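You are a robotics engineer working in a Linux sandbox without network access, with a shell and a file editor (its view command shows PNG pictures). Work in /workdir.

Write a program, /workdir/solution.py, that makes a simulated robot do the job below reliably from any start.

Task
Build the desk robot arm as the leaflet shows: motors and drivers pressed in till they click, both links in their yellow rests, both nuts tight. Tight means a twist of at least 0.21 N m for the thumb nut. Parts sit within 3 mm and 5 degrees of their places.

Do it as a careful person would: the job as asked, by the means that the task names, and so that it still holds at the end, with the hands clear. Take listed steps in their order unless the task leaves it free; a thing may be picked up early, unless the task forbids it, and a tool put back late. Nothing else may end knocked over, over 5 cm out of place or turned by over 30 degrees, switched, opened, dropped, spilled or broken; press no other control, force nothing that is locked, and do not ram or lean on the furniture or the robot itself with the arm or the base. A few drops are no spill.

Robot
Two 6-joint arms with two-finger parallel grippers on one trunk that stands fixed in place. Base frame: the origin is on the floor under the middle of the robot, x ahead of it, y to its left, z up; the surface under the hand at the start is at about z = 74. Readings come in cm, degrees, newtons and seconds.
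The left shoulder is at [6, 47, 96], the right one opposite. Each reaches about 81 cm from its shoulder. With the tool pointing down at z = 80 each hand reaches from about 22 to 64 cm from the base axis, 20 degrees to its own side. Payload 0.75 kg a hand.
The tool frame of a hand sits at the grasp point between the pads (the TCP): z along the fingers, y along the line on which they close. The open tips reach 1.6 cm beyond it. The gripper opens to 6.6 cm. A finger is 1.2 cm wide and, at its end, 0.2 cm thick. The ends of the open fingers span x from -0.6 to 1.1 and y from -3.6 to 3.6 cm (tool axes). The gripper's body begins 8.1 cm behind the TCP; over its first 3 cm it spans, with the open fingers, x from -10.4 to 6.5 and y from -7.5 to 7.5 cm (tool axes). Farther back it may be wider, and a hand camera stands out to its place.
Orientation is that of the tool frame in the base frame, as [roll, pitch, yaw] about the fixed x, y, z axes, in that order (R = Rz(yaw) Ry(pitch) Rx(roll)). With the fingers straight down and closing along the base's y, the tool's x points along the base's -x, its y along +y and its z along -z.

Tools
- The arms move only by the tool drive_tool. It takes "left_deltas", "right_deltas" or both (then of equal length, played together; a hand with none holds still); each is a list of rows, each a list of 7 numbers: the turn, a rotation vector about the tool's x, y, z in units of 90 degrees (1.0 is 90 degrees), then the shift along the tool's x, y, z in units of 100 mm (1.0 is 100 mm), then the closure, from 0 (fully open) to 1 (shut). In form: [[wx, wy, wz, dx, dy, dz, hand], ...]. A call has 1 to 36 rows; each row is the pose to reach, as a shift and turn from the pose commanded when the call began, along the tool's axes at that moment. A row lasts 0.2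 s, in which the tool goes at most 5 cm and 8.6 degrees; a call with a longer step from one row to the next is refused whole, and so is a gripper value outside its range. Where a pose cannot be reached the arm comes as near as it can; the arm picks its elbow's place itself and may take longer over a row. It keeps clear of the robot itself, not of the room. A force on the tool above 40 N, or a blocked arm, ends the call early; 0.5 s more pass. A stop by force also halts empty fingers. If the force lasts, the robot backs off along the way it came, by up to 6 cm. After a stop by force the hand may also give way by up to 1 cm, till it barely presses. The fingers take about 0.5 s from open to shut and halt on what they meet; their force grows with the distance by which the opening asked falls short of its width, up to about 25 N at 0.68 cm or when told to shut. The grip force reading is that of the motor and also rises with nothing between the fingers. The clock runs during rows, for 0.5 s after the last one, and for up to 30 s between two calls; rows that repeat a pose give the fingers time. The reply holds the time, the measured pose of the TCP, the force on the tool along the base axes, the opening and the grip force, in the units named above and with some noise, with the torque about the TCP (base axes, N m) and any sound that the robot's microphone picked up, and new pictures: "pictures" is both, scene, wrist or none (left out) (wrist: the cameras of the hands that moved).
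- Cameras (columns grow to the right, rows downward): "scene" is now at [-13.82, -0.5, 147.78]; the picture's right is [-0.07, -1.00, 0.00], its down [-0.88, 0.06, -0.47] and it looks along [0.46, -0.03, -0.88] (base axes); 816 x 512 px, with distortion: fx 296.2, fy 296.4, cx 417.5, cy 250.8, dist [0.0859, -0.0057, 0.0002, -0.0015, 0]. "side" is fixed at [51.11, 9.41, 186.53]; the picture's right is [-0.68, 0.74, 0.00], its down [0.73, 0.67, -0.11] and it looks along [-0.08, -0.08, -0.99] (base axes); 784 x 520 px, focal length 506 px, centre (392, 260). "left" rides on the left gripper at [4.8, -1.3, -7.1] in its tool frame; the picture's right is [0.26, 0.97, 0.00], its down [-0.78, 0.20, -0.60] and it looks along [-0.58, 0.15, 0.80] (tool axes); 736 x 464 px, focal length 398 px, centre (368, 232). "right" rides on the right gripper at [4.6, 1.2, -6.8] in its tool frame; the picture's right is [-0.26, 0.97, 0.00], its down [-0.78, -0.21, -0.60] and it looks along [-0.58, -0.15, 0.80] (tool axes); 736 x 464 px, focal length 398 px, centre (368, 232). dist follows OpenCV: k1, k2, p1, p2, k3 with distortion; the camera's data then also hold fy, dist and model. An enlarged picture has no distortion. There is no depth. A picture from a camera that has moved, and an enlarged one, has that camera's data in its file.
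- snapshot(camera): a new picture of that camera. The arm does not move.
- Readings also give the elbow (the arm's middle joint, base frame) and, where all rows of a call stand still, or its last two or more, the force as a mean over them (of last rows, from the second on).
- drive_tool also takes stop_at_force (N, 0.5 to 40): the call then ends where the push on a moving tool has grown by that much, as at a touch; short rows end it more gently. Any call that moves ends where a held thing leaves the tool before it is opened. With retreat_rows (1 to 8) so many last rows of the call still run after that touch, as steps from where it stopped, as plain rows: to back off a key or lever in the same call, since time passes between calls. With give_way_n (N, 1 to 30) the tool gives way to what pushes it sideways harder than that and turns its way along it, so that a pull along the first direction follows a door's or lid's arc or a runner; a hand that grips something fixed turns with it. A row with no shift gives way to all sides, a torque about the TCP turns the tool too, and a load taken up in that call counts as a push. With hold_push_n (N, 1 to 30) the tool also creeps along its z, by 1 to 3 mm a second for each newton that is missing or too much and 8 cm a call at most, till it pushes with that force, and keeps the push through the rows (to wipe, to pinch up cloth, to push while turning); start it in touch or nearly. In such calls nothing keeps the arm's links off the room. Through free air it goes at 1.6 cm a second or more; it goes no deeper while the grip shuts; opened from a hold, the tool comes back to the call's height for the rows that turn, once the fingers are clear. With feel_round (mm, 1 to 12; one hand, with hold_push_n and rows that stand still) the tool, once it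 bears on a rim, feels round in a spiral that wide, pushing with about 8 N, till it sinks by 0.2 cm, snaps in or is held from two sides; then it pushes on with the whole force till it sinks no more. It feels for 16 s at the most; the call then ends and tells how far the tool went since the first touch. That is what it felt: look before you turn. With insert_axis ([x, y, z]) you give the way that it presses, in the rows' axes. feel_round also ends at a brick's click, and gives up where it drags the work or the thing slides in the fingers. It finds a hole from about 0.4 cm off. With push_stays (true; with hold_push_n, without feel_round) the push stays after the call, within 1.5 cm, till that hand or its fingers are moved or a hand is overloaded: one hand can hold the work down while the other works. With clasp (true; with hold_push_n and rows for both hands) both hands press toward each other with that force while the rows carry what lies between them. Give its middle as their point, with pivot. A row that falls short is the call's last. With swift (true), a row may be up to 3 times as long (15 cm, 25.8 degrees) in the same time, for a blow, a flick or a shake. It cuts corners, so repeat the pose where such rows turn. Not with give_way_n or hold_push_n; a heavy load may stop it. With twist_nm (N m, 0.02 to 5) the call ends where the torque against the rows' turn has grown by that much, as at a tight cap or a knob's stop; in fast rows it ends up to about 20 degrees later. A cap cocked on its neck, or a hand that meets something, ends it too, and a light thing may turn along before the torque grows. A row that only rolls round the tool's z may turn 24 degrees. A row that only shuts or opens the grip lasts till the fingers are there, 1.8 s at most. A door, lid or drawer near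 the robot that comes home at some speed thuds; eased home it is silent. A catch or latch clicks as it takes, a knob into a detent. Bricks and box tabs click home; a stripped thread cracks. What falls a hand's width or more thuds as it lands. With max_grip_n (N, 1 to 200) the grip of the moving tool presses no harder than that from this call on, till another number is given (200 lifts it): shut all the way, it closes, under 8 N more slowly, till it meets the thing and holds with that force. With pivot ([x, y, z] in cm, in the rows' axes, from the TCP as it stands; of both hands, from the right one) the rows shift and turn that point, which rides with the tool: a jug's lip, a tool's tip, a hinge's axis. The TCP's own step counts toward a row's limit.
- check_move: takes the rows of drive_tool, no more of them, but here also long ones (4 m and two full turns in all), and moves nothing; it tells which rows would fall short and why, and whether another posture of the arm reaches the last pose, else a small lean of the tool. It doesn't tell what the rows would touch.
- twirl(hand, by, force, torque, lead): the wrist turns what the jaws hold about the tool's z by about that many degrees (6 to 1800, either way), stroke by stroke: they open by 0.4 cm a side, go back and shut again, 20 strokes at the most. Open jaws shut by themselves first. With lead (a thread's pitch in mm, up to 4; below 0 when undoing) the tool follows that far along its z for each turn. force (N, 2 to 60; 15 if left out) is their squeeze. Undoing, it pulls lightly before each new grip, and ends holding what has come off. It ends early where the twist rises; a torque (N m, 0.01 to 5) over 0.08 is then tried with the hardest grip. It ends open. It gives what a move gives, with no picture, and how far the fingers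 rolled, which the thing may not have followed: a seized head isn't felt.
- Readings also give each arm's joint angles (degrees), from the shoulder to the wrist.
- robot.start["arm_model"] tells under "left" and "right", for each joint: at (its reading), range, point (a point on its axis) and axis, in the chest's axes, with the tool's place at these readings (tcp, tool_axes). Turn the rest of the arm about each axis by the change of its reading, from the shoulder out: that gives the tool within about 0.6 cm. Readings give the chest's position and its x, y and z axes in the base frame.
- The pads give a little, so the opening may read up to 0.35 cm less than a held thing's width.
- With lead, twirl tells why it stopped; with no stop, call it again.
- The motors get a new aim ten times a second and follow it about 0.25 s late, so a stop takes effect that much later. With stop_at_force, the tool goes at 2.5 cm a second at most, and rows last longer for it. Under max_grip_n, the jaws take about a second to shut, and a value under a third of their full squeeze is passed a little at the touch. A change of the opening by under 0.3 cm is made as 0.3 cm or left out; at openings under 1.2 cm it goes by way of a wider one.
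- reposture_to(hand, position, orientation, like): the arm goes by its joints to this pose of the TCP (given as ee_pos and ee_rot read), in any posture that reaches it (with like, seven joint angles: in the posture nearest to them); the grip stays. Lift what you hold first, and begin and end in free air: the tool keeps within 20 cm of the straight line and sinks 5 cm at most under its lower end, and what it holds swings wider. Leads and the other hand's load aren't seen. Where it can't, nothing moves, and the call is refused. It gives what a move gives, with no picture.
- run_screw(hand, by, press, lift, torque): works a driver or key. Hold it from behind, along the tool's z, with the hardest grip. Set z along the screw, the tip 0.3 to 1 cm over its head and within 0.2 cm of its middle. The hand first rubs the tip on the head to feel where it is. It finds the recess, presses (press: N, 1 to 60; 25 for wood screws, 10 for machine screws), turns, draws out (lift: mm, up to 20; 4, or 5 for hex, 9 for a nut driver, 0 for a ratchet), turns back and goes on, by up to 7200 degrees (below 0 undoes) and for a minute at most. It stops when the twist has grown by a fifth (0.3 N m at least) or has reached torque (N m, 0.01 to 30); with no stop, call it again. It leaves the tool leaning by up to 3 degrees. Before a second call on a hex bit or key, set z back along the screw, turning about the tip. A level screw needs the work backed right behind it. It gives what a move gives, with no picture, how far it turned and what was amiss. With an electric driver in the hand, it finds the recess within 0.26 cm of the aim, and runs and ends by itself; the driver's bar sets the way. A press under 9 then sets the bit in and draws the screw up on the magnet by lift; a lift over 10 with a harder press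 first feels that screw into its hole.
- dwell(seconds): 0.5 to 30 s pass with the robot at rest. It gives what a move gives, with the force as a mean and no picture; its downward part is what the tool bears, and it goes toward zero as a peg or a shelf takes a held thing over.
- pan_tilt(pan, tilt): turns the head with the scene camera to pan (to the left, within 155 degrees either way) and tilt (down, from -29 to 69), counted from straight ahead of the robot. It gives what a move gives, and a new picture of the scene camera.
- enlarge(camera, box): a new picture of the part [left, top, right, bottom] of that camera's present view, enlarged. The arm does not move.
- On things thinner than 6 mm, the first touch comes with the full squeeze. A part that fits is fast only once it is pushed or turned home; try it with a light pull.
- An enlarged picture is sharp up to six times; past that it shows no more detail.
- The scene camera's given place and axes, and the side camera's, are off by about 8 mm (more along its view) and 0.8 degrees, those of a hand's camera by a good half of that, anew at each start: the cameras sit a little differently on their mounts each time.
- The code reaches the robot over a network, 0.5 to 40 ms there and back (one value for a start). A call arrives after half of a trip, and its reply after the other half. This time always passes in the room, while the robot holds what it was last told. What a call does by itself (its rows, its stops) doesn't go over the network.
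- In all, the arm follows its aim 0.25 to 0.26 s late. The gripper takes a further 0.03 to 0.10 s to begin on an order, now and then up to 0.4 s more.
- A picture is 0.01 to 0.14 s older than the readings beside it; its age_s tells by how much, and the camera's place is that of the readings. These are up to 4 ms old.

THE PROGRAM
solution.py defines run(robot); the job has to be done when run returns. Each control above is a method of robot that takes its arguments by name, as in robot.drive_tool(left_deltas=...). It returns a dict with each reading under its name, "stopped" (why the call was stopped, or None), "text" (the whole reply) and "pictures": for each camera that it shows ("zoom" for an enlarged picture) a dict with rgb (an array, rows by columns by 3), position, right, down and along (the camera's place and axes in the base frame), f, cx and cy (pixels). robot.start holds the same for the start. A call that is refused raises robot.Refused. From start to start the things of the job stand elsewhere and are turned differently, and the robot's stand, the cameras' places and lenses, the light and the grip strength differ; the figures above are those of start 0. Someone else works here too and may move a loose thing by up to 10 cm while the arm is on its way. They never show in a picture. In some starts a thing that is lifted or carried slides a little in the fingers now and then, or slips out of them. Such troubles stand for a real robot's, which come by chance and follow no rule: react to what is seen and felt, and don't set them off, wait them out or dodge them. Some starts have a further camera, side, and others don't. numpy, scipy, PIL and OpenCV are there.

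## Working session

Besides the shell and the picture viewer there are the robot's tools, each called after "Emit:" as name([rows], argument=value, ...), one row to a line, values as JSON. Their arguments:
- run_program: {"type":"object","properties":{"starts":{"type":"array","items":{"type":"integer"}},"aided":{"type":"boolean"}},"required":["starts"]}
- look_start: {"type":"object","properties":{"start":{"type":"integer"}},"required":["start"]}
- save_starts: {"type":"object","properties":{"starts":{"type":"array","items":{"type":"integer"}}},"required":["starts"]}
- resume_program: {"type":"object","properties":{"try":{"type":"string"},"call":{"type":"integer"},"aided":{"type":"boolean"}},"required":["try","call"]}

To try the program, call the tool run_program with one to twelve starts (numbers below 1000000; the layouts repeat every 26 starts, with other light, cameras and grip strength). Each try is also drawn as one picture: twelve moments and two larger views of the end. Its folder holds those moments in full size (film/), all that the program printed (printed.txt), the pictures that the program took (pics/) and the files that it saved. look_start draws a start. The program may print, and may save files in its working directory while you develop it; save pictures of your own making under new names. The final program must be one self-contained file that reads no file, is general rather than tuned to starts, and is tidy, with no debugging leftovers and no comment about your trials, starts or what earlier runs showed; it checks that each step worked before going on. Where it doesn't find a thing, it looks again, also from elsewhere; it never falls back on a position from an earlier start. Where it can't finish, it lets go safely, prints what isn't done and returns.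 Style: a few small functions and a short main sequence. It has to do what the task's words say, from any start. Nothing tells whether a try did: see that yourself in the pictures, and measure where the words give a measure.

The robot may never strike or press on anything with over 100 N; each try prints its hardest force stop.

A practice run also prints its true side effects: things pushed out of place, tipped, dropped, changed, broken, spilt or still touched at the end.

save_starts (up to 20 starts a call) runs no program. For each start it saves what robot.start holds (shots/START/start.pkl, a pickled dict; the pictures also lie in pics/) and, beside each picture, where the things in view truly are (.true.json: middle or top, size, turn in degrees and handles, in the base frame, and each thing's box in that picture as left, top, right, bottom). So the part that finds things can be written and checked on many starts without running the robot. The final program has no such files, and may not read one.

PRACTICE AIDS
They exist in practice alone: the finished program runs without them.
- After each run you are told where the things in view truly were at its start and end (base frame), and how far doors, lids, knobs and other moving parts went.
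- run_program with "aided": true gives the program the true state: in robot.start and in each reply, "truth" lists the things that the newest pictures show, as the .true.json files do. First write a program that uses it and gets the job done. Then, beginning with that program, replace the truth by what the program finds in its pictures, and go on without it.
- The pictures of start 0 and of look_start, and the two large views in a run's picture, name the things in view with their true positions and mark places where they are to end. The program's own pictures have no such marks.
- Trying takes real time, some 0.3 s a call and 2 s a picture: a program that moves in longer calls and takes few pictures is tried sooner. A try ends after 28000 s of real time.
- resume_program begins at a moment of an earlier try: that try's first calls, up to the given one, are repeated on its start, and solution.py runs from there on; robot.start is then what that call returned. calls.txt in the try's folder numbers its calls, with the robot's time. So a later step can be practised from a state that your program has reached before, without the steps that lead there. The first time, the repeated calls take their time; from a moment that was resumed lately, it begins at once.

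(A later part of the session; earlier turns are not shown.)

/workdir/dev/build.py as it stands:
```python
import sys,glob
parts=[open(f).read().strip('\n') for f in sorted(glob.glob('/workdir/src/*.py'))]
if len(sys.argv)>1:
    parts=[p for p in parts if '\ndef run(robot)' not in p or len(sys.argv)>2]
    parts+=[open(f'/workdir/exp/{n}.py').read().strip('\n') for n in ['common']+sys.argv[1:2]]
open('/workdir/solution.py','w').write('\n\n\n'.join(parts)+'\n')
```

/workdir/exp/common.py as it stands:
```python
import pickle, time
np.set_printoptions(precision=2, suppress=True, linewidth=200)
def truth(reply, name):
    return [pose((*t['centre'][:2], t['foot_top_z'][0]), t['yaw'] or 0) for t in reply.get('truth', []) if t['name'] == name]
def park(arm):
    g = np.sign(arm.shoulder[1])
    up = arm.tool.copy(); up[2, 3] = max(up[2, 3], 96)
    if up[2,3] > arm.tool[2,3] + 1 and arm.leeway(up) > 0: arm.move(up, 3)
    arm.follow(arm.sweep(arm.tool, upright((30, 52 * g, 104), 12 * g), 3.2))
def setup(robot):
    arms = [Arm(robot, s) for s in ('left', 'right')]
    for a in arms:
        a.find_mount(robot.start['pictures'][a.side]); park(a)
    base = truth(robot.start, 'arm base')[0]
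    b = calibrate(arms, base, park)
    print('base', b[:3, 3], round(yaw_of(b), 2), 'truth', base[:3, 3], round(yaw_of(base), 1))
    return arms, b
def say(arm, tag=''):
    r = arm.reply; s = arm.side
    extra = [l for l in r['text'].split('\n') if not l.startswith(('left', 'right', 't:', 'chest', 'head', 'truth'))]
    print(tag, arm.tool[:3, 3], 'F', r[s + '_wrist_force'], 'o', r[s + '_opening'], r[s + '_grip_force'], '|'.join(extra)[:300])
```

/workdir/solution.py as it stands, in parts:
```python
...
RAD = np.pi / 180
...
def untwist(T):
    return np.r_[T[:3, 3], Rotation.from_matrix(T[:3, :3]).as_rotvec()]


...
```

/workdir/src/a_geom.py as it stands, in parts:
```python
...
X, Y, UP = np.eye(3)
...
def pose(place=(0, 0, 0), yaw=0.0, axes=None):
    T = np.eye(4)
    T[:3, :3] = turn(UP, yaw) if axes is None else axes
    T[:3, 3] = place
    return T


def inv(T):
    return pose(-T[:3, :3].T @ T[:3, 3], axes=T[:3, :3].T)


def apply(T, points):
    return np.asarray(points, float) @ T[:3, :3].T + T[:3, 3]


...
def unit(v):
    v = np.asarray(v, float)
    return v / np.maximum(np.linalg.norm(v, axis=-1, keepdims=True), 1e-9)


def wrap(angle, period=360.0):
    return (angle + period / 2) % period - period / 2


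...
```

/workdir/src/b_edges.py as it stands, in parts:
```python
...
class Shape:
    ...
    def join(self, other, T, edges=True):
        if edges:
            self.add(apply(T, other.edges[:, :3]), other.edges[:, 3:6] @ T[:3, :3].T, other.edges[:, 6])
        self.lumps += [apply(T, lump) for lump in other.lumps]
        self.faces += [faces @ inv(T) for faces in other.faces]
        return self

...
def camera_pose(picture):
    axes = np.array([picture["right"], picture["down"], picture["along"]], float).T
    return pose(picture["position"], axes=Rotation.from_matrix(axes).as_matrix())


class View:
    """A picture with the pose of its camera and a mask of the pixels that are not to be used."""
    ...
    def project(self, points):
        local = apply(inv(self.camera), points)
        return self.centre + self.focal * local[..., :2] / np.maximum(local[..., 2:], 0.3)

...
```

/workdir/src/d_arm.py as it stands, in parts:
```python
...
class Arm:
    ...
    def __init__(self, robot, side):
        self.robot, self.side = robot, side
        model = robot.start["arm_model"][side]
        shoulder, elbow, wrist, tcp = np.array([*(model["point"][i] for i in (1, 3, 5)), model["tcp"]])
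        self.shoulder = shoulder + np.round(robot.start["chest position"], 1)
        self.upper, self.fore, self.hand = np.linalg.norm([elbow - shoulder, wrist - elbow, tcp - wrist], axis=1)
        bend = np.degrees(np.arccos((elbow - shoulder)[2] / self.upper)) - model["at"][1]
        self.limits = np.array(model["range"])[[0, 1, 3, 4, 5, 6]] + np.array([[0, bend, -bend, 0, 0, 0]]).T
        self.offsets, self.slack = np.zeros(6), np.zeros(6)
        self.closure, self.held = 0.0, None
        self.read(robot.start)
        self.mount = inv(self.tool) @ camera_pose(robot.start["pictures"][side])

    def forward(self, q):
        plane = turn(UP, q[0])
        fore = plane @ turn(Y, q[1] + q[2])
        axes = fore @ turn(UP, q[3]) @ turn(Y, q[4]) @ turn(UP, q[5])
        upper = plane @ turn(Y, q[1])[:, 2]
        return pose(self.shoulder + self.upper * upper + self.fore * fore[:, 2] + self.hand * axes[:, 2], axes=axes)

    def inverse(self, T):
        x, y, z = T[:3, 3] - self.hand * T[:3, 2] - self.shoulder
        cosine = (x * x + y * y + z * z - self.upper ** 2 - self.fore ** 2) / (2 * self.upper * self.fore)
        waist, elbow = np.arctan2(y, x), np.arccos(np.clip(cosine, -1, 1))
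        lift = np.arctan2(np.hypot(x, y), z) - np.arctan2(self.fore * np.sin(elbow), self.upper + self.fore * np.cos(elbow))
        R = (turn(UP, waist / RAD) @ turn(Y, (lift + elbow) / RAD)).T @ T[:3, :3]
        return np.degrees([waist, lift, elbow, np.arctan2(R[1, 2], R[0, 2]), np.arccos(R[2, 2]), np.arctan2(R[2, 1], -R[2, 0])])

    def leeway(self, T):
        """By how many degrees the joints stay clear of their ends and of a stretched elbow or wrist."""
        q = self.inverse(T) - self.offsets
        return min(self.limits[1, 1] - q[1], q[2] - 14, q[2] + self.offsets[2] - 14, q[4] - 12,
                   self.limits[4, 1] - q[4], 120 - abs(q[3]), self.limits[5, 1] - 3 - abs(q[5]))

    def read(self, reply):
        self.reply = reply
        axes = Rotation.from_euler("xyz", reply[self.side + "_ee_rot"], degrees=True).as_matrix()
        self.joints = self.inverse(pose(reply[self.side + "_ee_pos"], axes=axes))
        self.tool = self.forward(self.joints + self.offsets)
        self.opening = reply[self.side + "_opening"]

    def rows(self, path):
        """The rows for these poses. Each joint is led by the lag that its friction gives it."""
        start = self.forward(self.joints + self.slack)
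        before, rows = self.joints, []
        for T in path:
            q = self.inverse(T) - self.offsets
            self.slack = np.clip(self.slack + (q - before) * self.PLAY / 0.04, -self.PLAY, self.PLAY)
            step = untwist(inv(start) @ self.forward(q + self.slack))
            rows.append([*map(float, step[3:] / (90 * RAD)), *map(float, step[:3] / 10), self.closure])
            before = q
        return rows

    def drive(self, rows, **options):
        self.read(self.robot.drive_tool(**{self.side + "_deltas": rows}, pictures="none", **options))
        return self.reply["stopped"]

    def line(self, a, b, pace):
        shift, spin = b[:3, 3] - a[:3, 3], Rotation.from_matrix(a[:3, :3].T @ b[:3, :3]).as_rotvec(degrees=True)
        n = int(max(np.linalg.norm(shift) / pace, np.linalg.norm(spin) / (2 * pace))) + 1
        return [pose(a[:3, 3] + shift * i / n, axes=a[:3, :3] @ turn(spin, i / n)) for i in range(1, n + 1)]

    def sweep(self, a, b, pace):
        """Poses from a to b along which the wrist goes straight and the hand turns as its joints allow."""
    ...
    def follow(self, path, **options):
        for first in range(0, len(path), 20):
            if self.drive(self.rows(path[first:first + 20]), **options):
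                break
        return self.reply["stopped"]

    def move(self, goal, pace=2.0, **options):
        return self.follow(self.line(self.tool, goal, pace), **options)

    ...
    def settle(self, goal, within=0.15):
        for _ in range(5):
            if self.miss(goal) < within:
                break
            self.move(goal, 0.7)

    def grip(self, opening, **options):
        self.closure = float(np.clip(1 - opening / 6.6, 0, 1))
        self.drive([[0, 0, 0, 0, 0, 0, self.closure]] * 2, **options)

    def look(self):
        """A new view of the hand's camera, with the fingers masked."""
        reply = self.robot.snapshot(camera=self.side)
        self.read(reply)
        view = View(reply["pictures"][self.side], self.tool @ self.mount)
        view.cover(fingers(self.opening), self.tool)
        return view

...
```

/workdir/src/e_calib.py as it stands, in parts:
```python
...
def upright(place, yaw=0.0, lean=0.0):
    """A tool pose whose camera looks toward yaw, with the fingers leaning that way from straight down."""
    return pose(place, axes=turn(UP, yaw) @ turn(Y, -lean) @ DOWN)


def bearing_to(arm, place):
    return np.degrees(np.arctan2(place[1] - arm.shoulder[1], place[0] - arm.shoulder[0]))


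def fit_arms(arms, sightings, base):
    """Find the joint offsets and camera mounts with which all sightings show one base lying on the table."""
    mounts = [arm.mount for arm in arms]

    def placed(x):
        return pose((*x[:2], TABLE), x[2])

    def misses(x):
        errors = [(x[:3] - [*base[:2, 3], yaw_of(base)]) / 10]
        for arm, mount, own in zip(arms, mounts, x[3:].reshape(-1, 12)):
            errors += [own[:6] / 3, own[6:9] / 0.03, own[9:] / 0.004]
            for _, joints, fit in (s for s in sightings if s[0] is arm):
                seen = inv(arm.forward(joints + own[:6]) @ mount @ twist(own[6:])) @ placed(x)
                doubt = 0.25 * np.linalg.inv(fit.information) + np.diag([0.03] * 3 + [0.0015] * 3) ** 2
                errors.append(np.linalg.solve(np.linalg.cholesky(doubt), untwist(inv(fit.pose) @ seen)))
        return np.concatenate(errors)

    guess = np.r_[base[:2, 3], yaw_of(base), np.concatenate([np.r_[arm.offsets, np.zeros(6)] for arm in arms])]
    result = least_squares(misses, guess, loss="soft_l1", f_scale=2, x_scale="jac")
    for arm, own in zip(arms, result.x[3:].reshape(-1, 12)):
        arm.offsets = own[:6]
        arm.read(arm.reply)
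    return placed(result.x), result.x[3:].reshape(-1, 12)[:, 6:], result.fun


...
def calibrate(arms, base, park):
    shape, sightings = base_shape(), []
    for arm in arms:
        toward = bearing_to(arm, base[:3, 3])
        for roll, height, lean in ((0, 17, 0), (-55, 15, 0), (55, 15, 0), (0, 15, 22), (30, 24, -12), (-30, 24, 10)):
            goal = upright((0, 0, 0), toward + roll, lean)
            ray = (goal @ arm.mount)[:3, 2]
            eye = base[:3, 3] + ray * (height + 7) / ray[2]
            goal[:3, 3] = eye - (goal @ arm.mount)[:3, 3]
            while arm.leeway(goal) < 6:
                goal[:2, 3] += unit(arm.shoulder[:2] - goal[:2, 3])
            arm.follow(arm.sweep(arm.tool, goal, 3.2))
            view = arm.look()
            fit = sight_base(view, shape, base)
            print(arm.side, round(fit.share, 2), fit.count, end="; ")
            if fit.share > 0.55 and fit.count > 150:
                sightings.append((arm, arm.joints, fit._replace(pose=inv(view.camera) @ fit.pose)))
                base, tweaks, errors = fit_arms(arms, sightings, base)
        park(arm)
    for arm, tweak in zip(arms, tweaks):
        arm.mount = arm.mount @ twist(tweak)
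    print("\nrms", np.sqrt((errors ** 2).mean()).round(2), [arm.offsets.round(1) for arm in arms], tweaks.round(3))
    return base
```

Emit:
run_program(starts=[10,0], aided=true)

```text
start 10: the program crashed; ended at 10 s after 4 calls; force stops 0; side effects: none; picture: runs/012_start10/film.png
truly, at the start (base frame, cm): arm base middle [43.5, -2.0, 78.7], turned -90.0 degrees; upper arm link middle [44.5, 27.5, 78.0], turned 7.0 degrees; forearm link middle [43.6, -25.1, 75.0], turned -149.0 degrees; ball bearing middle [55.3, -5.2, 74.4], turned -37.0 degrees; large gear middle [29.3, 38.3, 74.9], turned -104.0 degrees; small gear middle [23.3, -8.3, 74.8], turned -94.0 degrees; ball bearing middle [56.7, -12.3, 74.4], turned 104.0 degrees; large gear middle [30.6, -37.3, 74.9], turned 116.0 degrees; small gear middle [59.7, -39.3, 74.8], turned 130.0 degrees; suction cup middle [30.7, 29.1, 75.2], turned -78.0 degrees; guide bush middle [30.8, -5.4, 75.2], turned 51.0 degrees; lift rod middle [41.1, -40.6, 80.2], turned -124.0 degrees; tall motor middle [57.6, 22.0, 77.1], turned -104.0 degrees; short motor middle [41.2, -52.0, 76.4], turned -131.0 degrees; thumb nut middle [46.1, 37.0, 74.8], turned -13.0 degrees; motor driver middle [27.8, 2.8, 75.2], turned -120.0 degrees
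truly, at the end (base frame, cm): arm base middle [43.5, -2.0, 78.7], turned -90.0 degrees; upper arm link middle [44.5, 27.5, 78.0], turned 7.0 degrees; forearm link middle [43.6, -25.1, 75.0], turned -149.0 degrees; ball bearing middle [55.3, -5.2, 74.4], turned -37.0 degrees; large gear middle [29.3, 38.3, 74.9], turned -104.0 degrees; small gear middle [23.3, -8.3, 74.8], turned -94.0 degrees; ball bearing middle [56.7, -12.3, 74.4], turned 104.0 degrees; large gear middle [30.6, -37.3, 74.9], turned 116.0 degrees; small gear middle [59.7, -39.3, 74.8], turned 130.0 degrees; suction cup middle [30.7, 29.1, 75.2], turned -78.0 degrees; guide bush middle [30.8, -5.4, 75.2], turned 51.0 degrees; lift rod middle [41.1, -40.6, 80.2], turned -124.0 degrees; tall motor middle [57.6, 22.0, 77.1], turned -104.0 degrees; short motor middle [41.2, -52.0, 76.4], turned -131.0 degrees; thumb nut middle [46.1, 37.0, 74.8], turned -13.0 degrees; motor driver middle [27.8, 2.8, 75.2], turned -120.0 degrees
Traceback (most recent call last):
  File "solution.py", line 537, in run
    arms, base = setup(robot)
                 ~~~~~^^^^^^^
  File "solution.py", line 527, in setup
    b = calibrate(arms, base, park)
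  File "solution.py", line 500, in calibrate
    view = arm.look()
  File "solution.py", line 425, in look
    self.read(reply)
    ~~~~~~~~~^^^^^^^
  File "solution.py", line 358, in read
    axes = Rotation.from_euler("xyz", reply[self.side + "_ee_rot"], degrees=True).as_matrix()
                                      ~~~~~^^^^^^^^^^^^^^^^^^^^^^^
KeyError: 'left_ee_rot'

start 0: the program crashed; ended at 10 s after 4 calls; force stops 0; side effects: none; picture: runs/012_start0/film.png
truly, at the start (base frame, cm): arm base middle [50.3, 0.5, 78.7], turned -94.0 degrees; upper arm link middle [67.9, 28.3, 78.0], turned 121.0 degrees; forearm link middle [33.8, -33.0, 75.0], turned -104.0 degrees; ball bearing middle [53.4, 43.4, 74.4], turned -86.0 degrees; large gear middle [33.7, 29.6, 74.9], turned 90.0 degrees; small gear middle [36.8, 8.9, 74.8], turned -77.0 degrees; ball bearing middle [56.8, -22.5, 74.4], turned 69.0 degrees; large gear middle [44.3, -27.6, 74.9], turned -169.0 degrees; small gear middle [32.1, -5.5, 74.8], turned -11.0 degrees; suction cup middle [32.8, 14.7, 75.2], turned 9.0 degrees; guide bush middle [38.6, -14.8, 75.2], turned -81.0 degrees; lift rod middle [59.9, -34.0, 80.2], turned -90.0 degrees; tall motor middle [53.2, 19.0, 77.1], turned 177.0 degrees; short motor middle [51.3, -23.8, 76.4], turned 125.0 degrees; thumb nut middle [66.4, 39.4, 74.8], turned 83.0 degrees; motor driver middle [29.7, 1.6, 75.2], turned -31.0 degrees
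truly, at the end (base frame, cm): arm base middle [50.3, 0.5, 78.7], turned -94.0 degrees; upper arm link middle [67.9, 28.3, 78.0], turned 121.0 degrees; forearm link middle [33.8, -33.0, 75.0], turned -104.0 degrees; ball bearing middle [53.4, 43.4, 74.4], turned -86.0 degrees; large gear middle [33.7, 29.6, 74.9], turned 90.0 degrees; small gear middle [36.8, 8.9, 74.8], turned -77.0 degrees; ball bearing middle [56.8, -22.5, 74.4], turned 69.0 degrees; large gear middle [44.3, -27.6, 74.9], turned -169.0 degrees; small gear middle [32.1, -5.5, 74.8], turned -11.0 degrees; suction cup middle [32.8, 14.7, 75.2], turned 9.0 degrees; guide bush middle [38.6, -14.8, 75.2], turned -81.0 degrees; lift rod middle [59.9, -34.0, 80.2], turned -90.0 degrees; tall motor middle [53.2, 19.0, 77.1], turned 177.0 degrees; short motor middle [51.3, -23.8, 76.4], turned 125.0 degrees; thumb nut middle [66.4, 39.4, 74.8], turned 83.0 degrees; motor driver middle [29.7, 1.6, 75.2], turned -31.0 degrees
Traceback (most recent call last):
  File "solution.py", line 537, in run
    arms, base = setup(robot)
                 ~~~~~^^^^^^^
  File "solution.py", line 527, in setup
    b = calibrate(arms, base, park)
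  File "solution.py", line 500, in calibrate
    view = arm.look()
  File "solution.py", line 425, in look
    self.read(reply)
    ~~~~~~~~~^^^^^^^
  File "solution.py", line 358, in read
    axes = Rotation.from_euler("xyz", reply[self.side + "_ee_rot"], degrees=True).as_matrix()
                                      ~~~~~^^^^^^^^^^^^^^^^^^^^^^^
KeyError: 'left_ee_rot'
```

```bash
cd /workdir; python3 - <<'E'
s=open('src/d_arm.py').read()
s=s.replace('''        self.mount = inv(self.tool) @ camera_pose(robot.start["pictures"][side])
''','''        self.mount = self.given_mount = inv(self.tool) @ camera_pose(robot.start["pictures"][side])
''')
s=s.replace('''        self.joints = self.inverse(pose(reply[self.side + "_ee_pos"], axes=axes))
        self.tool = self.forward(self.joints + self.offsets)
        self.opening = reply[self.side + "_opening"]
''','''        self.joints = self.inverse(pose(reply[self.side + "_ee_pos"], axes=axes))
        self.opening = reply[self.side + "_opening"]

    @property
    def tool(self):
        return self.forward(self.joints + self.offsets)
''')
s=s.replace('''        reply = self.robot.snapshot(camera=self.side)
        self.read(reply)
        view = View(reply["pictures"][self.side], self.tool @ self.mount)
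''','''        picture = self.robot.snapshot(camera=self.side)["pictures"][self.side]
        self.joints = self.inverse(camera_pose(picture) @ inv(self.given_mount))
        view = View(picture, self.tool @ self.mount)
''')
open('src/d_arm.py','w').write(s)
s=open('src/e_calib.py').read()
s=s.replace("        arm.read(arm.reply)\n","")
open('src/e_calib.py','w').write(s)
E
python3 dev/build.py drag; cat runs/012_start10/pics/004_left.json
```

```text
cat: runs/012_start10/pics/004_left.json: No such file or directory
```

Emit:
run_program(starts=[10], aided=true)

```text
start 10: the program ran to its end; ended at 93 s after 54 calls; force stops 1, the hardest at 53 N; side effects: none; picture: runs/013_start10/film.png
truly, at the start (base frame, cm): arm base middle [43.5, -2.0, 78.7], turned -90.0 degrees; upper arm link middle [44.5, 27.5, 78.0], turned 7.0 degrees; forearm link middle [43.6, -25.1, 75.0], turned -149.0 degrees; ball bearing middle [55.3, -5.2, 74.4], turned -37.0 degrees; large gear middle [29.3, 38.3, 74.9], turned -104.0 degrees; small gear middle [23.3, -8.3, 74.8], turned -94.0 degrees; ball bearing middle [56.7, -12.3, 74.4], turned 104.0 degrees; large gear middle [30.6, -37.3, 74.9], turned 116.0 degrees; small gear middle [59.7, -39.3, 74.8], turned 130.0 degrees; suction cup middle [30.7, 29.1, 75.2], turned -78.0 degrees; guide bush middle [30.8, -5.4, 75.2], turned 51.0 degrees; lift rod middle [41.1, -40.6, 80.2], turned -124.0 degrees; tall motor middle [57.6, 22.0, 77.1], turned -104.0 degrees; short motor middle [41.2, -52.0, 76.4], turned -131.0 degrees; thumb nut middle [46.1, 37.0, 74.8], turned -13.0 degrees; motor driver middle [27.8, 2.8, 75.2], turned -120.0 degrees
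truly, at the end (base frame, cm): arm base middle [43.2, 3.8, 78.7], turned -97.0 degrees; upper arm link middle [44.5, 27.5, 78.0], turned 7.0 degrees; forearm link middle [43.6, -25.1, 75.0], turned -149.0 degrees; ball bearing middle [55.3, -5.2, 74.4], turned -37.0 degrees; large gear middle [29.3, 38.3, 74.9], turned -104.0 degrees; small gear middle [23.3, -8.3, 74.8], turned -94.0 degrees; ball bearing middle [56.7, -12.3, 74.4], turned 104.0 degrees; large gear middle [30.6, -37.3, 74.9], turned 116.0 degrees; small gear middle [59.7, -39.3, 74.8], turned 130.0 degrees; suction cup middle [30.7, 29.1, 75.2], turned -78.0 degrees; guide bush middle [30.8, -5.4, 75.2], turned 51.0 degrees; lift rod middle [41.1, -40.6, 80.2], turned -124.0 degrees; tall motor middle [57.6, 22.0, 77.1], turned -104.0 degrees; short motor middle [41.2, -52.0, 76.4], turned -131.0 degrees; thumb nut middle [46.1, 37.0, 74.8], turned -13.0 degrees; motor driver middle [27.8, 2.8, 75.2], turned -120.0 degrees
left 0.93 474; left 0.92 443; left 0.95 318; left 0.96 441; left 0.96 437; left 0.92 551; right 0.96 468; right 0.89 305; right 0.85 418; right 0.87 404; right 0.91 564; right 0.91 469; 
rms 0.68 [array([ 0.2,  0. ,  0. , -0.9, -1.2, -0.6]), array([ 0.9,  0.1, -0.1, -2.1, -1.3, -2.1])] [[ 0.01  0.    0.03  0.    0.    0.  ]
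 [-0.03 -0.    0.    0.    0.    0.01]]
base [43.71 -2.13 74.  ] -90.01 truth [43.5 -2.  74. ] -90.0
lean 0
at [40.78  6.39 78.02] F [0.2, -0.7, 1.6] o 6.59 0.1 
before base [43.75 -2.12 73.91] -90.1 lean 0.0 0.89 204
grip [40.66  6.48 77.62] F [-5.7, 4.0, 3.9] o 3.65 33.2 
gripped base [43.87 -2.12 73.82] -89.8 lean 0.3 0.87 153
drag1 [40.59  6.56 77.61] F [12.9, -23.2, -12.2] o 3.65 32.9 
 base [43.71 -2.09 73.95] -90.0 lean 0.1 0.82 152
drag2 [39.94  7.93 77.68] F [11.0, -23.7, -16.6] o 3.65 32.9 
 base [43.21 -0.73 73.81] -89.6 lean 0.4 0.84 152
drag4 [40.24 10.4  77.84] F [5.7, -18.9, -13.2] o 3.59 33.4 
 base [43.29  1.41 73.82] -92.4 lean 0.4 0.85 150
drag6 [40.74 12.33 78.02] F [5.5, -20.7, -15.5] o 3.46 33.2 
 base [43.37  2.91 73.95] -96.2 lean 0.2 0.83 150
lift1 [40.6 12.7 78.1] F [9.6, -22.2, -18.4] o 3.33 32.9 
 base [43.82  2.9  73.52] -96.0 lean 1.1 0.59 151
lift2 [40.48 13.3  78.34] F [6.0, -10.9, -29.8] o 3.27 32.8 
 base [43.25  3.63 74.04] -96.5 lean 0.1 0.85 145
lift4 [40.44 13.72 78.57] F [-0.2, 0.8, 1.0] o 2.49 33.1 stops so far: 1|stopped in row 3 (left hand): the arm was blocked; the commanded pose is now the measured one
 base [43.48  3.67 73.96] -96.8 lean 0.2 0.84 154
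end base [43.51  3.69 74.  ] -96.7 lean 0.1 0.94 402
```

```bash
cd /workdir
cat > /tmp/t.py <<'E'
exec(open('/workdir/dev/lib.py').read())
P=dict(mot1=(-12.11,-3),post1=(-8.49,-3),drv1=(-1.21,-4.6),mot2=(-1.22,1.2),post2=(1.9,3),drv2=(3.97,-4.6),ring=(11.4,-2.5))
print(list(P))
for s in range(26):
    th=json.load(open(f'/workdir/shots/{s}/pics/000_side.true.json'))['things']
    b=[t for t in th if t['name']=='arm base'][0]; T=pose(b['centre'],b['yaw'])
    o=[]
    for k,p in P.items():
        w=apply(T,(*p,0)); d=[np.hypot(w[0]-6,w[1]-47*g) for g in(1,-1)]; o.append(f"{d[0]:3.0f}/{d[1]:3.0f}")
    print(f"{s:2d} {b['centre'][0]:.0f} {b['centre'][1]:3.0f} {b['yaw']:4.0f} ",'  '.join(o))
E
python3 /tmp/t.py
```

```text
['mot1', 'post1', 'drv1', 'mot2', 'post2', 'drv2', 'ring']
 0 50   0  -94   54/ 73   56/ 70   60/ 63   64/ 67   68/ 65   64/ 59   71/ 55
 1 57   1  102   80/ 68   77/ 69   72/ 74   69/ 69   65/ 69   68/ 76   61/ 79
 2 48   4  -97   51/ 75   53/ 72   56/ 64   61/ 67   64/ 66   60/ 60   67/ 55
 3 53   2  -84   54/ 75   56/ 72   61/ 66   64/ 70   68/ 69   65/ 62   72/ 59
 4 52  -1   85   77/ 58   74/ 61   71/ 67   66/ 63   63/ 65   68/ 71   62/ 75
 5 52   2  -77   53/ 72   56/ 70   61/ 64   64/ 69   68/ 69   66/ 61   73/ 59
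 6 44  -4  -92   52/ 66   55/ 63   60/ 56   63/ 59   67/ 58   64/ 52   71/ 48
 7 49   4  -91   51/ 75   53/ 72   57/ 65   61/ 68   65/ 67   61/ 61   68/ 56
 8 50  15  -87   45/ 84   47/ 81   50/ 74   54/ 77   58/ 76   53/ 70   60/ 65
 9 55  14  -94   51/ 88   53/ 84   55/ 77   60/ 81   63/ 79   57/ 73   64/ 68
10 44  -2  -90   51/ 67   53/ 64   58/ 57   61/ 60   65/ 59   62/ 53   70/ 49
11 48  -7  -90   58/ 65   60/ 63   65/ 56   69/ 60   72/ 59   69/ 52   77/ 49
12 55  -4   96   82/ 62   79/ 63   74/ 68   71/ 64   67/ 64   70/ 71   64/ 74
13 55  -2 -110   63/ 77   64/ 73   65/ 66   70/ 68   73/ 67   67/ 61   73/ 56
14 48   3  -90   51/ 74   53/ 71   57/ 64   61/ 67   65/ 66   61/ 60   68/ 56
15 47  14  -90   43/ 83   45/ 79   48/ 72   53/ 75   56/ 74   52/ 68   59/ 63
16 52   1  -91   55/ 73   57/ 71   61/ 64   65/ 68   68/ 67   65/ 60   72/ 56
17 48 -10  -92   59/ 63   62/ 60   67/ 53   70/ 58   74/ 57   71/ 50   78/ 47
18 49   5  -94   51/ 76   53/ 73   56/ 66   61/ 69   64/ 68   60/ 62   67/ 57
19 48  -8  -95   59/ 65   61/ 62   65/ 55   69/ 59   73/ 58   69/ 51   77/ 48
20 55   3   89   76/ 64   74/ 66   70/ 72   66/ 68   62/ 69   67/ 76   61/ 80
21 48  -2  -90   54/ 69   57/ 66   61/ 60   65/ 64   68/ 63   65/ 56   72/ 52
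22 59 -15   85   93/ 58   90/ 60   86/ 65   82/ 60   78/ 61   83/ 68   76/ 71
23 50  -3   80   77/ 55   74/ 58   71/ 64   66/ 61   63/ 62   68/ 68   62/ 73
24 55   3  -79   54/ 75   57/ 73   62/ 67   65/ 71   69/ 71   66/ 64   74/ 62
25 47  -2  -88   53/ 68   55/ 65   60/ 58   64/ 62   67/ 61   65/ 55   72/ 51
```

```bash
cd /workdir
cat > exp/parts.py <<'E'
TIP = {'ball bearing': .3, 'large gear': 1.0, 'small gear': .9, 'suction cup': 1.6, 'guide bush': 1.7, 'tall motor': 2.8, 'short motor': 1.8, 'thumb nut': .7,
       'motor driver': 1.2, 'upper arm link': .3, 'forearm link': .3, 'lift rod': 10.6}
def zoomed(arm, target, size, camera=None):
    v = arm.look(); u = v.project(np.array(target)); d = np.linalg.norm(target - v.camera[:3, 3])
    k = float(np.clip(464 / (size * 398 / d), 1.01, 6)); w, h = 368 / k, 232 / k
    u = np.clip(u, [w, h], [736 - w, 464 - h])
    z = arm.robot.enlarge(camera=arm.side, box=[int(u[0] - w), int(u[1] - h), int(u[0] + w), int(u[1] + h)])['pictures']['zoom']
    given = arm.forward(arm.joints) @ arm.given_mount
    return dict(rgb=v.rgb.astype(np.uint8), f=v.focal, cx=v.centre[0], cy=v.centre[1], camera=v.camera, tool=arm.tool, opening=arm.opening, zoom=z, zcamera=v.camera @ inv(given) @ camera_pose(z))
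def run(robot):
    arms, base = setup(robot); LOG = []
    things = {}
    for t in robot.start['truth'] + robot.pan_tilt(pan=0, tilt=50)['truth']:
        d = min(np.hypot(*(np.array(t['centre'][:2]) - a.shoulder[:2])) for a in arms)
        if t['name'] in TIP and d < 58 and t['centre'][0] > 27 and d > 28: things.setdefault(t['name'], t)
    names = sorted(things); print(names)
    want = WANT[int(abs(base[0, 3] - 43.5) > 1.2)]
    for name in names:
        if name not in want: continue
        t = things[name]; P = np.array([*t['centre'][:2], t['foot_top_z'][0]]); h = t['size'][2]; size = max(t['size']) * 1.3 + 1.5
        arm, other = sorted(arms, key=lambda a: np.linalg.norm(P - a.shoulder)); b = bearing_to(arm, P)
        for roll, lean, gap in ((0, 0, 4), (-70, -20, 5), (70, 25, 7)):
            G = upright(P + UP * (h + 1.6 + gap), b + roll, lean)
            ray = (G @ arm.mount)[:3, :3] @ unit([0, .25, 1]); eye = P + UP * h / 2 + ray * (h / 2 + 8.6 + gap) / ray[2]
            G[:3, 3] = eye - (G @ arm.mount)[:3, 3]; G[2, 3] = max(G[2, 3], 74 + h + 4)
            while arm.leeway(G) < 2: G[:2, 3] += unit(arm.shoulder[:2] - G[:2, 3])
            up = G.copy(); up[2, 3] = max(G[2, 3], 91)
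            arm.follow(arm.sweep(arm.tool, up, 3.2)); arm.move(G, 3)
            LOG.append(dict(zoomed(arm, P + UP * h / 2, size), name=name, kind='table', truth=t)); arm.move(up, 3)
        yaw = b if 'motor' not in name and 'link' not in name else b + wrap(t['yaw'] - b, 180)
        G = upright(P + UP * (TIP[name] + 1.62), yaw)
        up = G.copy(); up[2, 3] = 93
        arm.follow(arm.sweep(arm.tool, up, 3.2)); arm.move(pose(UP * 1.5) @ G, 3); arm.settle(G); arm.grip(0); say(arm, name)
        at = arm.tool
        arm.move(up, 2)
        LOG.append(dict(zoomed(arm, apply(arm.tool @ inv(at), P + UP * h / 2), size), name=name, kind='hand', truth=t, at=at))
        g = np.sign(arm.shoulder[1])
        S = upright((36, 9 * g, 108), -70 * g, 85); arm.follow(arm.sweep(arm.tool, S, 3))
        C = apply(arm.tool @ inv(at), P)
        for yw, ln in ((90, 45), (60, 30)):
            O = upright((0, 0, 0), yw * g, ln); ray = (O @ other.mount)[:3, :3] @ unit([0, .3, 1]); O[:3, 3] = C - ray * (17 + size / 3) - (O @ other.mount)[:3, 3]
            if other.leeway(O) < 0: print('unreachable'); continue
            other.follow(other.sweep(other.tool, O, 3.2))
            LOG.append(dict(zoomed(other, C, size), name=name, kind='under', truth=t, part=arm.tool @ inv(at) @ pose(P, t['yaw'] or 0)))
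        park(other)
        arm.follow(arm.sweep(arm.tool, up, 3)); arm.move(pose(UP * 1.5) @ G, 2); arm.settle(G); arm.grip(6.6); arm.move(up, 3); park(arm)
    pickle.dump(LOG, open('log.pkl', 'wb'))
WANT = [('large gear', 'small gear', 'suction cup', 'thumb nut', 'motor driver', 'upper arm link'), ('ball bearing', 'guide bush', 'tall motor', 'short motor', 'forearm link', 'lift rod')]
E
python3 dev/build.py parts
```

```text
(no output)
```

Emit:
run_program(starts=[10,0], aided=true)

```text
start 10: the program crashed; ended at 79 s after 42 calls; force stops 0; side effects: none; picture: runs/014_start10/film.png
truly, at the start (base frame, cm): arm base middle [43.5, -2.0, 78.7], turned -90.0 degrees; upper arm link middle [44.5, 27.5, 78.0], turned 7.0 degrees; forearm link middle [43.6, -25.1, 75.0], turned -149.0 degrees; ball bearing middle [55.3, -5.2, 74.4], turned -37.0 degrees; large gear middle [29.3, 38.3, 74.9], turned -104.0 degrees; small gear middle [23.3, -8.3, 74.8], turned -94.0 degrees; ball bearing middle [56.7, -12.3, 74.4], turned 104.0 degrees; large gear middle [30.6, -37.3, 74.9], turned 116.0 degrees; small gear middle [59.7, -39.3, 74.8], turned 130.0 degrees; suction cup middle [30.7, 29.1, 75.2], turned -78.0 degrees; guide bush middle [30.8, -5.4, 75.2], turned 51.0 degrees; lift rod middle [41.1, -40.6, 80.2], turned -124.0 degrees; tall motor middle [57.6, 22.0, 77.1], turned -104.0 degrees; short motor middle [41.2, -52.0, 76.4], turned -131.0 degrees; thumb nut middle [46.1, 37.0, 74.8], turned -13.0 degrees; motor driver middle [27.8, 2.8, 75.2], turned -120.0 degrees
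truly, at the end (base frame, cm): arm base middle [43.5, -2.0, 78.7], turned -90.0 degrees; upper arm link middle [44.5, 27.5, 78.0], turned 7.0 degrees; forearm link middle [43.6, -25.1, 75.0], turned -149.0 degrees; ball bearing middle [55.3, -5.2, 74.4], turned -37.0 degrees; large gear middle [29.3, 38.3, 74.9], turned -104.0 degrees; small gear middle [23.3, -8.3, 74.8], turned -94.0 degrees; ball bearing middle [56.7, -12.3, 74.4], turned 104.0 degrees; large gear middle [30.6, -37.3, 74.9], turned 116.0 degrees; small gear middle [59.7, -39.3, 74.8], turned 130.0 degrees; suction cup middle [30.7, 29.1, 75.2], turned -78.0 degrees; guide bush middle [30.8, -5.4, 75.2], turned 51.0 degrees; lift rod middle [41.1, -40.6, 80.2], turned -124.0 degrees; tall motor middle [57.6, 22.0, 77.1], turned -104.0 degrees; short motor middle [41.2, -52.0, 76.4], turned -131.0 degrees; thumb nut middle [46.1, 37.0, 74.8], turned -13.0 degrees; motor driver middle [27.8, 2.8, 75.2], turned -120.0 degrees
left 0.93 472; left 0.91 453; left 0.94 317; left 0.95 441; left 0.96 438; left 0.92 553; right 0.95 469; right 0.88 302; right 0.86 418; right 0.87 406; right 0.9 564; right 0.92 471; 
rms 0.77 [array([ 0.2,  0. ,  0.1, -0.9, -1.2, -0.6]), array([ 1. ,  0.1, -0.2, -2.1, -1.3, -2.1])] [[ 0.01  0.    0.02  0.    0.    0.  ]
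 [-0.03  0.    0.01  0.    0.    0.01]]
base [43.7 -2.1 74. ] -90.0 truth [43.5 -2.  74. ] -90.0
['forearm link', 'guide bush', 'lift rod', 'motor driver', 'short motor', 'small gear', 'suction cup', 'tall motor', 'thumb nut', 'upper arm link']
Traceback (most recent call last):
  File "solution.py", line 565, in run
    arm.follow(arm.sweep(arm.tool, up, 3.2)); arm.move(G, 3)
    ~~~~~~~~~~^^^^^^^^^^^^^^^^^^^^^^^^^^^^^^
  File "solution.py", line 404, in follow
    if self.drive(self.rows(path[first:first + 20]), **options):
       ~~~~~~~~~~^^^^^^^^^^^^^^^^^^^^^^^^^^^^^^^^^^^^^^^^^^^^^^
  File "solution.py", line 379, in drive
    self.read(self.robot.drive_tool(**{self.side + "_deltas": rows}, pictures="none", **options))
              ~~~~~~~~~~~~~~~~~~~~~^^^^^^^^^^^^^^^^^^^^^^^^^^^^^^^^^^^^^^^^^^^^^^^^^^^^^^^^^^^^^
Refused: row 1 steps farther than a row can; nothing moved

start 0: the program crashed; ended at 71 s after 35 calls; force stops 0; side effects: none; picture: runs/014_start0/film.png
truly, at the start (base frame, cm): arm base middle [50.3, 0.5, 78.7], turned -94.0 degrees; upper arm link middle [67.9, 28.3, 78.0], turned 121.0 degrees; forearm link middle [33.8, -33.0, 75.0], turned -104.0 degrees; ball bearing middle [53.4, 43.4, 74.4], turned -86.0 degrees; large gear middle [33.7, 29.6, 74.9], turned 90.0 degrees; small gear middle [36.8, 8.9, 74.8], turned -77.0 degrees; ball bearing middle [56.8, -22.5, 74.4], turned 69.0 degrees; large gear middle [44.3, -27.6, 74.9], turned -169.0 degrees; small gear middle [32.1, -5.5, 74.8], turned -11.0 degrees; suction cup middle [32.8, 14.7, 75.2], turned 9.0 degrees; guide bush middle [38.6, -14.8, 75.2], turned -81.0 degrees; lift rod middle [59.9, -34.0, 80.2], turned -90.0 degrees; tall motor middle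 [53.2, 19.0, 77.1], turned 177.0 degrees; short motor middle [51.3, -23.8, 76.4], turned 125.0 degrees; thumb nut middle [66.4, 39.4, 74.8], turned 83.0 degrees; motor driver middle [29.7, 1.6, 75.2], turned -31.0 degrees
truly, at the end (base frame, cm): arm base middle [50.3, 0.5, 78.7], turned -94.0 degrees; upper arm link middle [67.9, 28.3, 78.0], turned 121.0 degrees; forearm link middle [33.8, -33.0, 75.0], turned -104.0 degrees; ball bearing middle [53.4, 43.4, 74.4], turned -86.0 degrees; large gear middle [33.7, 29.6, 74.9], turned 90.0 degrees; small gear middle [36.8, 8.9, 74.8], turned -77.0 degrees; ball bearing middle [56.8, -22.5, 74.4], turned 69.0 degrees; large gear middle [44.3, -27.6, 74.9], turned -169.0 degrees; small gear middle [32.1, -5.5, 74.8], turned -11.0 degrees; suction cup middle [32.8, 14.7, 75.2], turned 9.0 degrees; guide bush middle [38.6, -14.8, 75.2], turned -81.0 degrees; lift rod middle [59.9, -34.0, 80.2], turned -90.0 degrees; tall motor middle [53.2, 19.0, 77.1], turned 177.0 degrees; short motor middle [51.3, -23.8, 76.4], turned 125.0 degrees; thumb nut middle [66.4, 39.4, 74.8], turned 83.0 degrees; motor driver middle [29.7, 1.6, 75.2], turned -31.0 degrees
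left 0.92 494; left 0.9 463; left 0.95 368; left 0.94 430; left 0.93 463; left 0.94 555; right 0.95 466; right 0.93 330; right 0.9 411; right 0.9 415; right 0.88 548; right 0.93 462; 
rms 1.65 [array([-0.1, -0.2,  0.5, -0.6,  0.6,  1.5]), array([ 0.3,  0.5, -0.6, -0.8,  2.5, -0.2])] [[ 0.03 -0.01  0.04  0.   -0.   -0.01]
 [-0.05 -0.02 -0.    0.   -0.    0.01]]
base [49.49  0.34 74.  ] -94.49 truth [50.3  0.5 74. ] -94.0
['ball bearing', 'forearm link', 'guide bush', 'large gear', 'lift rod', 'motor driver', 'short motor', 'small gear', 'suction cup', 'tall motor']
Traceback (most recent call last):
  File "solution.py", line 566, in run
    LOG.append(dict(zoomed(arm, P + UP * h / 2, size), name=name, kind='table', truth=t)); arm.move(up, 3)
                                                                                           ~~~~~~~~^^^^^^^
  File "solution.py", line 409, in move
    return self.follow(self.line(self.tool, goal, pace), **options)
           ~~~~~~~~~~~^^^^^^^^^^^^^^^^^^^^^^^^^^^^^^^^^^^^^^^^^^^^^
  File "solution.py", line 404, in follow
    if self.drive(self.rows(path[first:first + 20]), **options):
       ~~~~~~~~~~^^^^^^^^^^^^^^^^^^^^^^^^^^^^^^^^^^^^^^^^^^^^^^
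  File "solution.py", line 379, in drive
    self.read(self.robot.drive_tool(**{self.side + "_deltas": rows}, pictures="none", **options))
              ~~~~~~~~~~~~~~~~~~~~~^^^^^^^^^^^^^^^^^^^^^^^^^^^^^^^^^^^^^^^^^^^^^^^^^^^^^^^^^^^^^
Refused: row 1 steps farther than a row can; nothing moved
```

```bash
cd /workdir; python3 - <<'E'
s=open('src/d_arm.py').read()
old=s[s.index("        start = self.forward(self.joints + self.slack)"):s.index("    def drive(self")]
new='''        start = aim = self.forward(self.joints + self.slack)
        before, rows = self.joints, []
        for T in path:
            q = self.inverse(T) - self.offsets
            self.slack = np.clip(self.slack + (q - before) * self.PLAY / 0.04, -self.PLAY, self.PLAY)
            for aim in self.line(aim, self.forward(q + self.slack), 4.1):
                step = untwist(inv(start) @ aim)
                rows.append([*map(float, step[3:] / (90 * RAD)), *map(float, step[:3] / 10), self.closure])
            before = q
        return rows

'''
s=s.replace(old,new).replace("range(0, len(path), 20)","range(0, len(path), 18)").replace("first + 20","first + 18")
open('src/d_arm.py','w').write(s)
s=open('src/e_calib.py').read()
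s=s.replace("    for arm, tweak in zip(arms, tweaks):","    SIGHT.extend((a.side, j, tuple(f), a.mount) for a, j, f in sightings)\n    for arm, tweak in zip(arms, tweaks):").replace("FREE = ","SIGHT = []\nFREE = ")
open('src/e_calib.py','w').write(s)
s=open('exp/common.py').read()
s=s.replace("    return arms, b\n","    pickle.dump((SIGHT, base, b), open('sight.pkl', 'wb'))\n    return arms, b\n")
open('exp/common.py','w').write(s)
s=open('exp/parts.py').read()
s=s.replace("WANT = [('large gear', 'small gear',","WANT = [('small gear',").replace("('ball bearing', 'guide bush'","('large gear', 'ball bearing', 'guide bush'").replace("'short motor', 'forearm link', 'lift rod')]","'short motor', 'forearm link', 'lift rod')]").replace("d > 28","d > 24").replace("t['centre'][0] > 27","t['centre'][0] > 26")
s=s.replace("park(arm)\n    pickle.dump(LOG, open('log.pkl', 'wb'))","park(arm)\n        pickle.dump(LOG, open('log.pkl', 'wb'))")
open('exp/parts.py','w').write(s)
E
python3 dev/build.py parts; python3 -m py_compile solution.py; tail -8 exp/parts.py
```

```text
            O = upright((0, 0, 0), yw * g, ln); ray = (O @ other.mount)[:3, :3] @ unit([0, .3, 1]); O[:3, 3] = C - ray * (17 + size / 3) - (O @ other.mount)[:3, 3]
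            if other.leeway(O) < 0: print('unreachable'); continue
            other.follow(other.sweep(other.tool, O, 3.2))
            LOG.append(dict(zoomed(other, C, size), name=name, kind='under', truth=t, part=arm.tool @ inv(at) @ pose(P, t['yaw'] or 0)))
        park(other)
        arm.follow(arm.sweep(arm.tool, up, 3)); arm.move(pose(UP * 1.5) @ G, 2); arm.settle(G); arm.grip(6.6); arm.move(up, 3); park(arm)
        pickle.dump(LOG, open('log.pkl', 'wb'))
WANT = [('small gear', 'suction cup', 'thumb nut', 'motor driver', 'upper arm link'), ('large gear', 'ball bearing', 'guide bush', 'tall motor', 'short motor', 'forearm link', 'lift rod')]
```

Emit:
run_program(starts=[10,0], aided=true)

```text
start 10: the program ran to its end; ended at 408 s after 291 calls; force stops 1, the hardest at 40 N; side effects: none; picture: runs/015_start10/film.png
truly, at the start (base frame, cm): arm base middle [43.5, -2.0, 78.7], turned -90.0 degrees; upper arm link middle [44.5, 27.5, 78.0], turned 7.0 degrees; forearm link middle [43.6, -25.1, 75.0], turned -149.0 degrees; ball bearing middle [55.3, -5.2, 74.4], turned -37.0 degrees; large gear middle [29.3, 38.3, 74.9], turned -104.0 degrees; small gear middle [23.3, -8.3, 74.8], turned -94.0 degrees; ball bearing middle [56.7, -12.3, 74.4], turned 104.0 degrees; large gear middle [30.6, -37.3, 74.9], turned 116.0 degrees; small gear middle [59.7, -39.3, 74.8], turned 130.0 degrees; suction cup middle [30.7, 29.1, 75.2], turned -78.0 degrees; guide bush middle [30.8, -5.4, 75.2], turned 51.0 degrees; lift rod middle [41.1, -40.6, 80.2], turned -124.0 degrees; tall motor middle [57.6, 22.0, 77.1], turned -104.0 degrees; short motor middle [41.2, -52.0, 76.4], turned -131.0 degrees; thumb nut middle [46.1, 37.0,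 74.8], turned -13.0 degrees; motor driver middle [27.8, 2.8, 75.2], turned -120.0 degrees
truly, at the end (base frame, cm): arm base middle [43.5, -2.0, 78.7], turned -90.0 degrees; upper arm link middle [44.5, 27.7, 78.0], turned 7.0 degrees; forearm link middle [43.6, -25.1, 75.0], turned -149.0 degrees; ball bearing middle [55.3, -5.2, 74.4], turned -37.0 degrees; large gear middle [29.3, 38.3, 74.9], turned -104.0 degrees; small gear middle [23.3, -8.3, 74.8], turned -94.0 degrees; ball bearing middle [56.7, -12.3, 74.4], turned 104.0 degrees; large gear middle [30.6, -37.3, 74.9], turned 116.0 degrees; small gear middle [60.0, -38.9, 74.8], turned 130.0 degrees; suction cup middle [30.6, 29.1, 75.2], turned -78.0 degrees; guide bush middle [30.8, -5.4, 75.2], turned 51.0 degrees; lift rod middle [41.1, -40.6, 80.2], turned -124.0 degrees; tall motor middle [57.6, 22.0, 77.1], turned -104.0 degrees; short motor middle [41.2, -52.0, 76.4], turned -131.0 degrees; thumb nut middle [46.1, 37.0, 74.8], turned -14.0 degrees; motor driver middle [27.5, 2.7, 75.2], turned -120.0 degrees
left 0.95 475; left 0.91 443; left 0.96 327; left 0.95 441; left 0.95 440; left 0.91 552; right 0.95 469; right 0.91 304; right 0.83 418; right 0.87 407; right 0.91 563; right 0.9 468; 
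rms 0.74 [array([ 0.2,  0. ,  0.1, -0.9, -1.2, -0.6]), array([ 1. ,  0.1, -0.1, -2.1, -1.3, -2. ])] [[ 0.01  0.01  0.02  0.    0.    0.  ]
 [-0.02 -0.   -0.    0.    0.    0.01]]
base [43.69 -2.12 74.  ] -90.05 truth [43.5 -2.  74. ] -90.0
['forearm link', 'guide bush', 'large gear', 'lift rod', 'motor driver', 'short motor', 'small gear', 'suction cup', 'tall motor', 'thumb nut', 'upper arm link']
motor driver [28.01  2.81 76.92] F [1.1, -2.8, -0.4] o 1.67 33.1 
small gear [-13.15 -36.62  89.48] F [3.0, -0.7, 0.4] o 0.0 25.8 
unreachable
unreachable
suction cup [30.73 29.11 77.11] F [-0.1, 1.3, 2.5] o 1.61 33.2 stops so far: 1, the hardest at 40 N
thumb nut [46.1  37.01 76.47] F [0.2, 0.2, 0.2] o 2.58 32.6 stops so far: 1, the hardest at 40 N
upper arm link [44.54 27.63 75.89] F [6.2, -3.1, -0.4] o 3.55 33.1 stops so far: 1, the hardest at 40 N

start 0: the simulator could not run this start; take another
```

```bash
cd /workdir; ls runs/015*; sed -n 70,110p runs/015_start10/calls.txt | tr '\n' ';'
```

```text
runs/015_start0:
log.pkl
pics
printed.txt
sight.pkl
solution.py

runs/015_start10:
calls.txt
film
film.png
log.pkl
pics
printed.txt
sight.pkl
solution.py
70 119.2 s drive_tool;71 119.9 s drive_tool;72 120.6 s drive_tool;73 121.4 s drive_tool;74 123.4 s drive_tool;75 125.3 s drive_tool;76 126.2 s drive_tool;77 130.4 s drive_tool;78 132.9 s drive_tool;79 137.1 s drive_tool;80 138.6 s drive_tool;81 139.7 s drive_tool;82 139.8 s snapshot;83 139.8 s enlarge;84 140.9 s drive_tool;85 143.9 s drive_tool;86 145.2 s drive_tool;87 145.2 s snapshot;88 145.2 s enlarge;89 146.4 s drive_tool;90 150.5 s drive_tool;91 151.9 s drive_tool;92 152.6 s drive_tool;93 152.6 s snapshot;94 152.7 s enlarge;95 153.4 s drive_tool;96 154.3 s drive_tool;97 155.0 s drive_tool;98 155.8 s drive_tool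;99 156.5 s drive_tool;100 157.2 s drive_tool;101 157.9 s drive_tool;102 158.7 s drive_tool;103 159.4 s drive_tool;104 160.1 s drive_tool;105 160.8 s drive_tool;106 161.6 s drive_tool;107 162.3 s drive_tool;108 163.1 s drive_tool;109 163.8 s drive_tool;110 164.5 s drive_tool;
```

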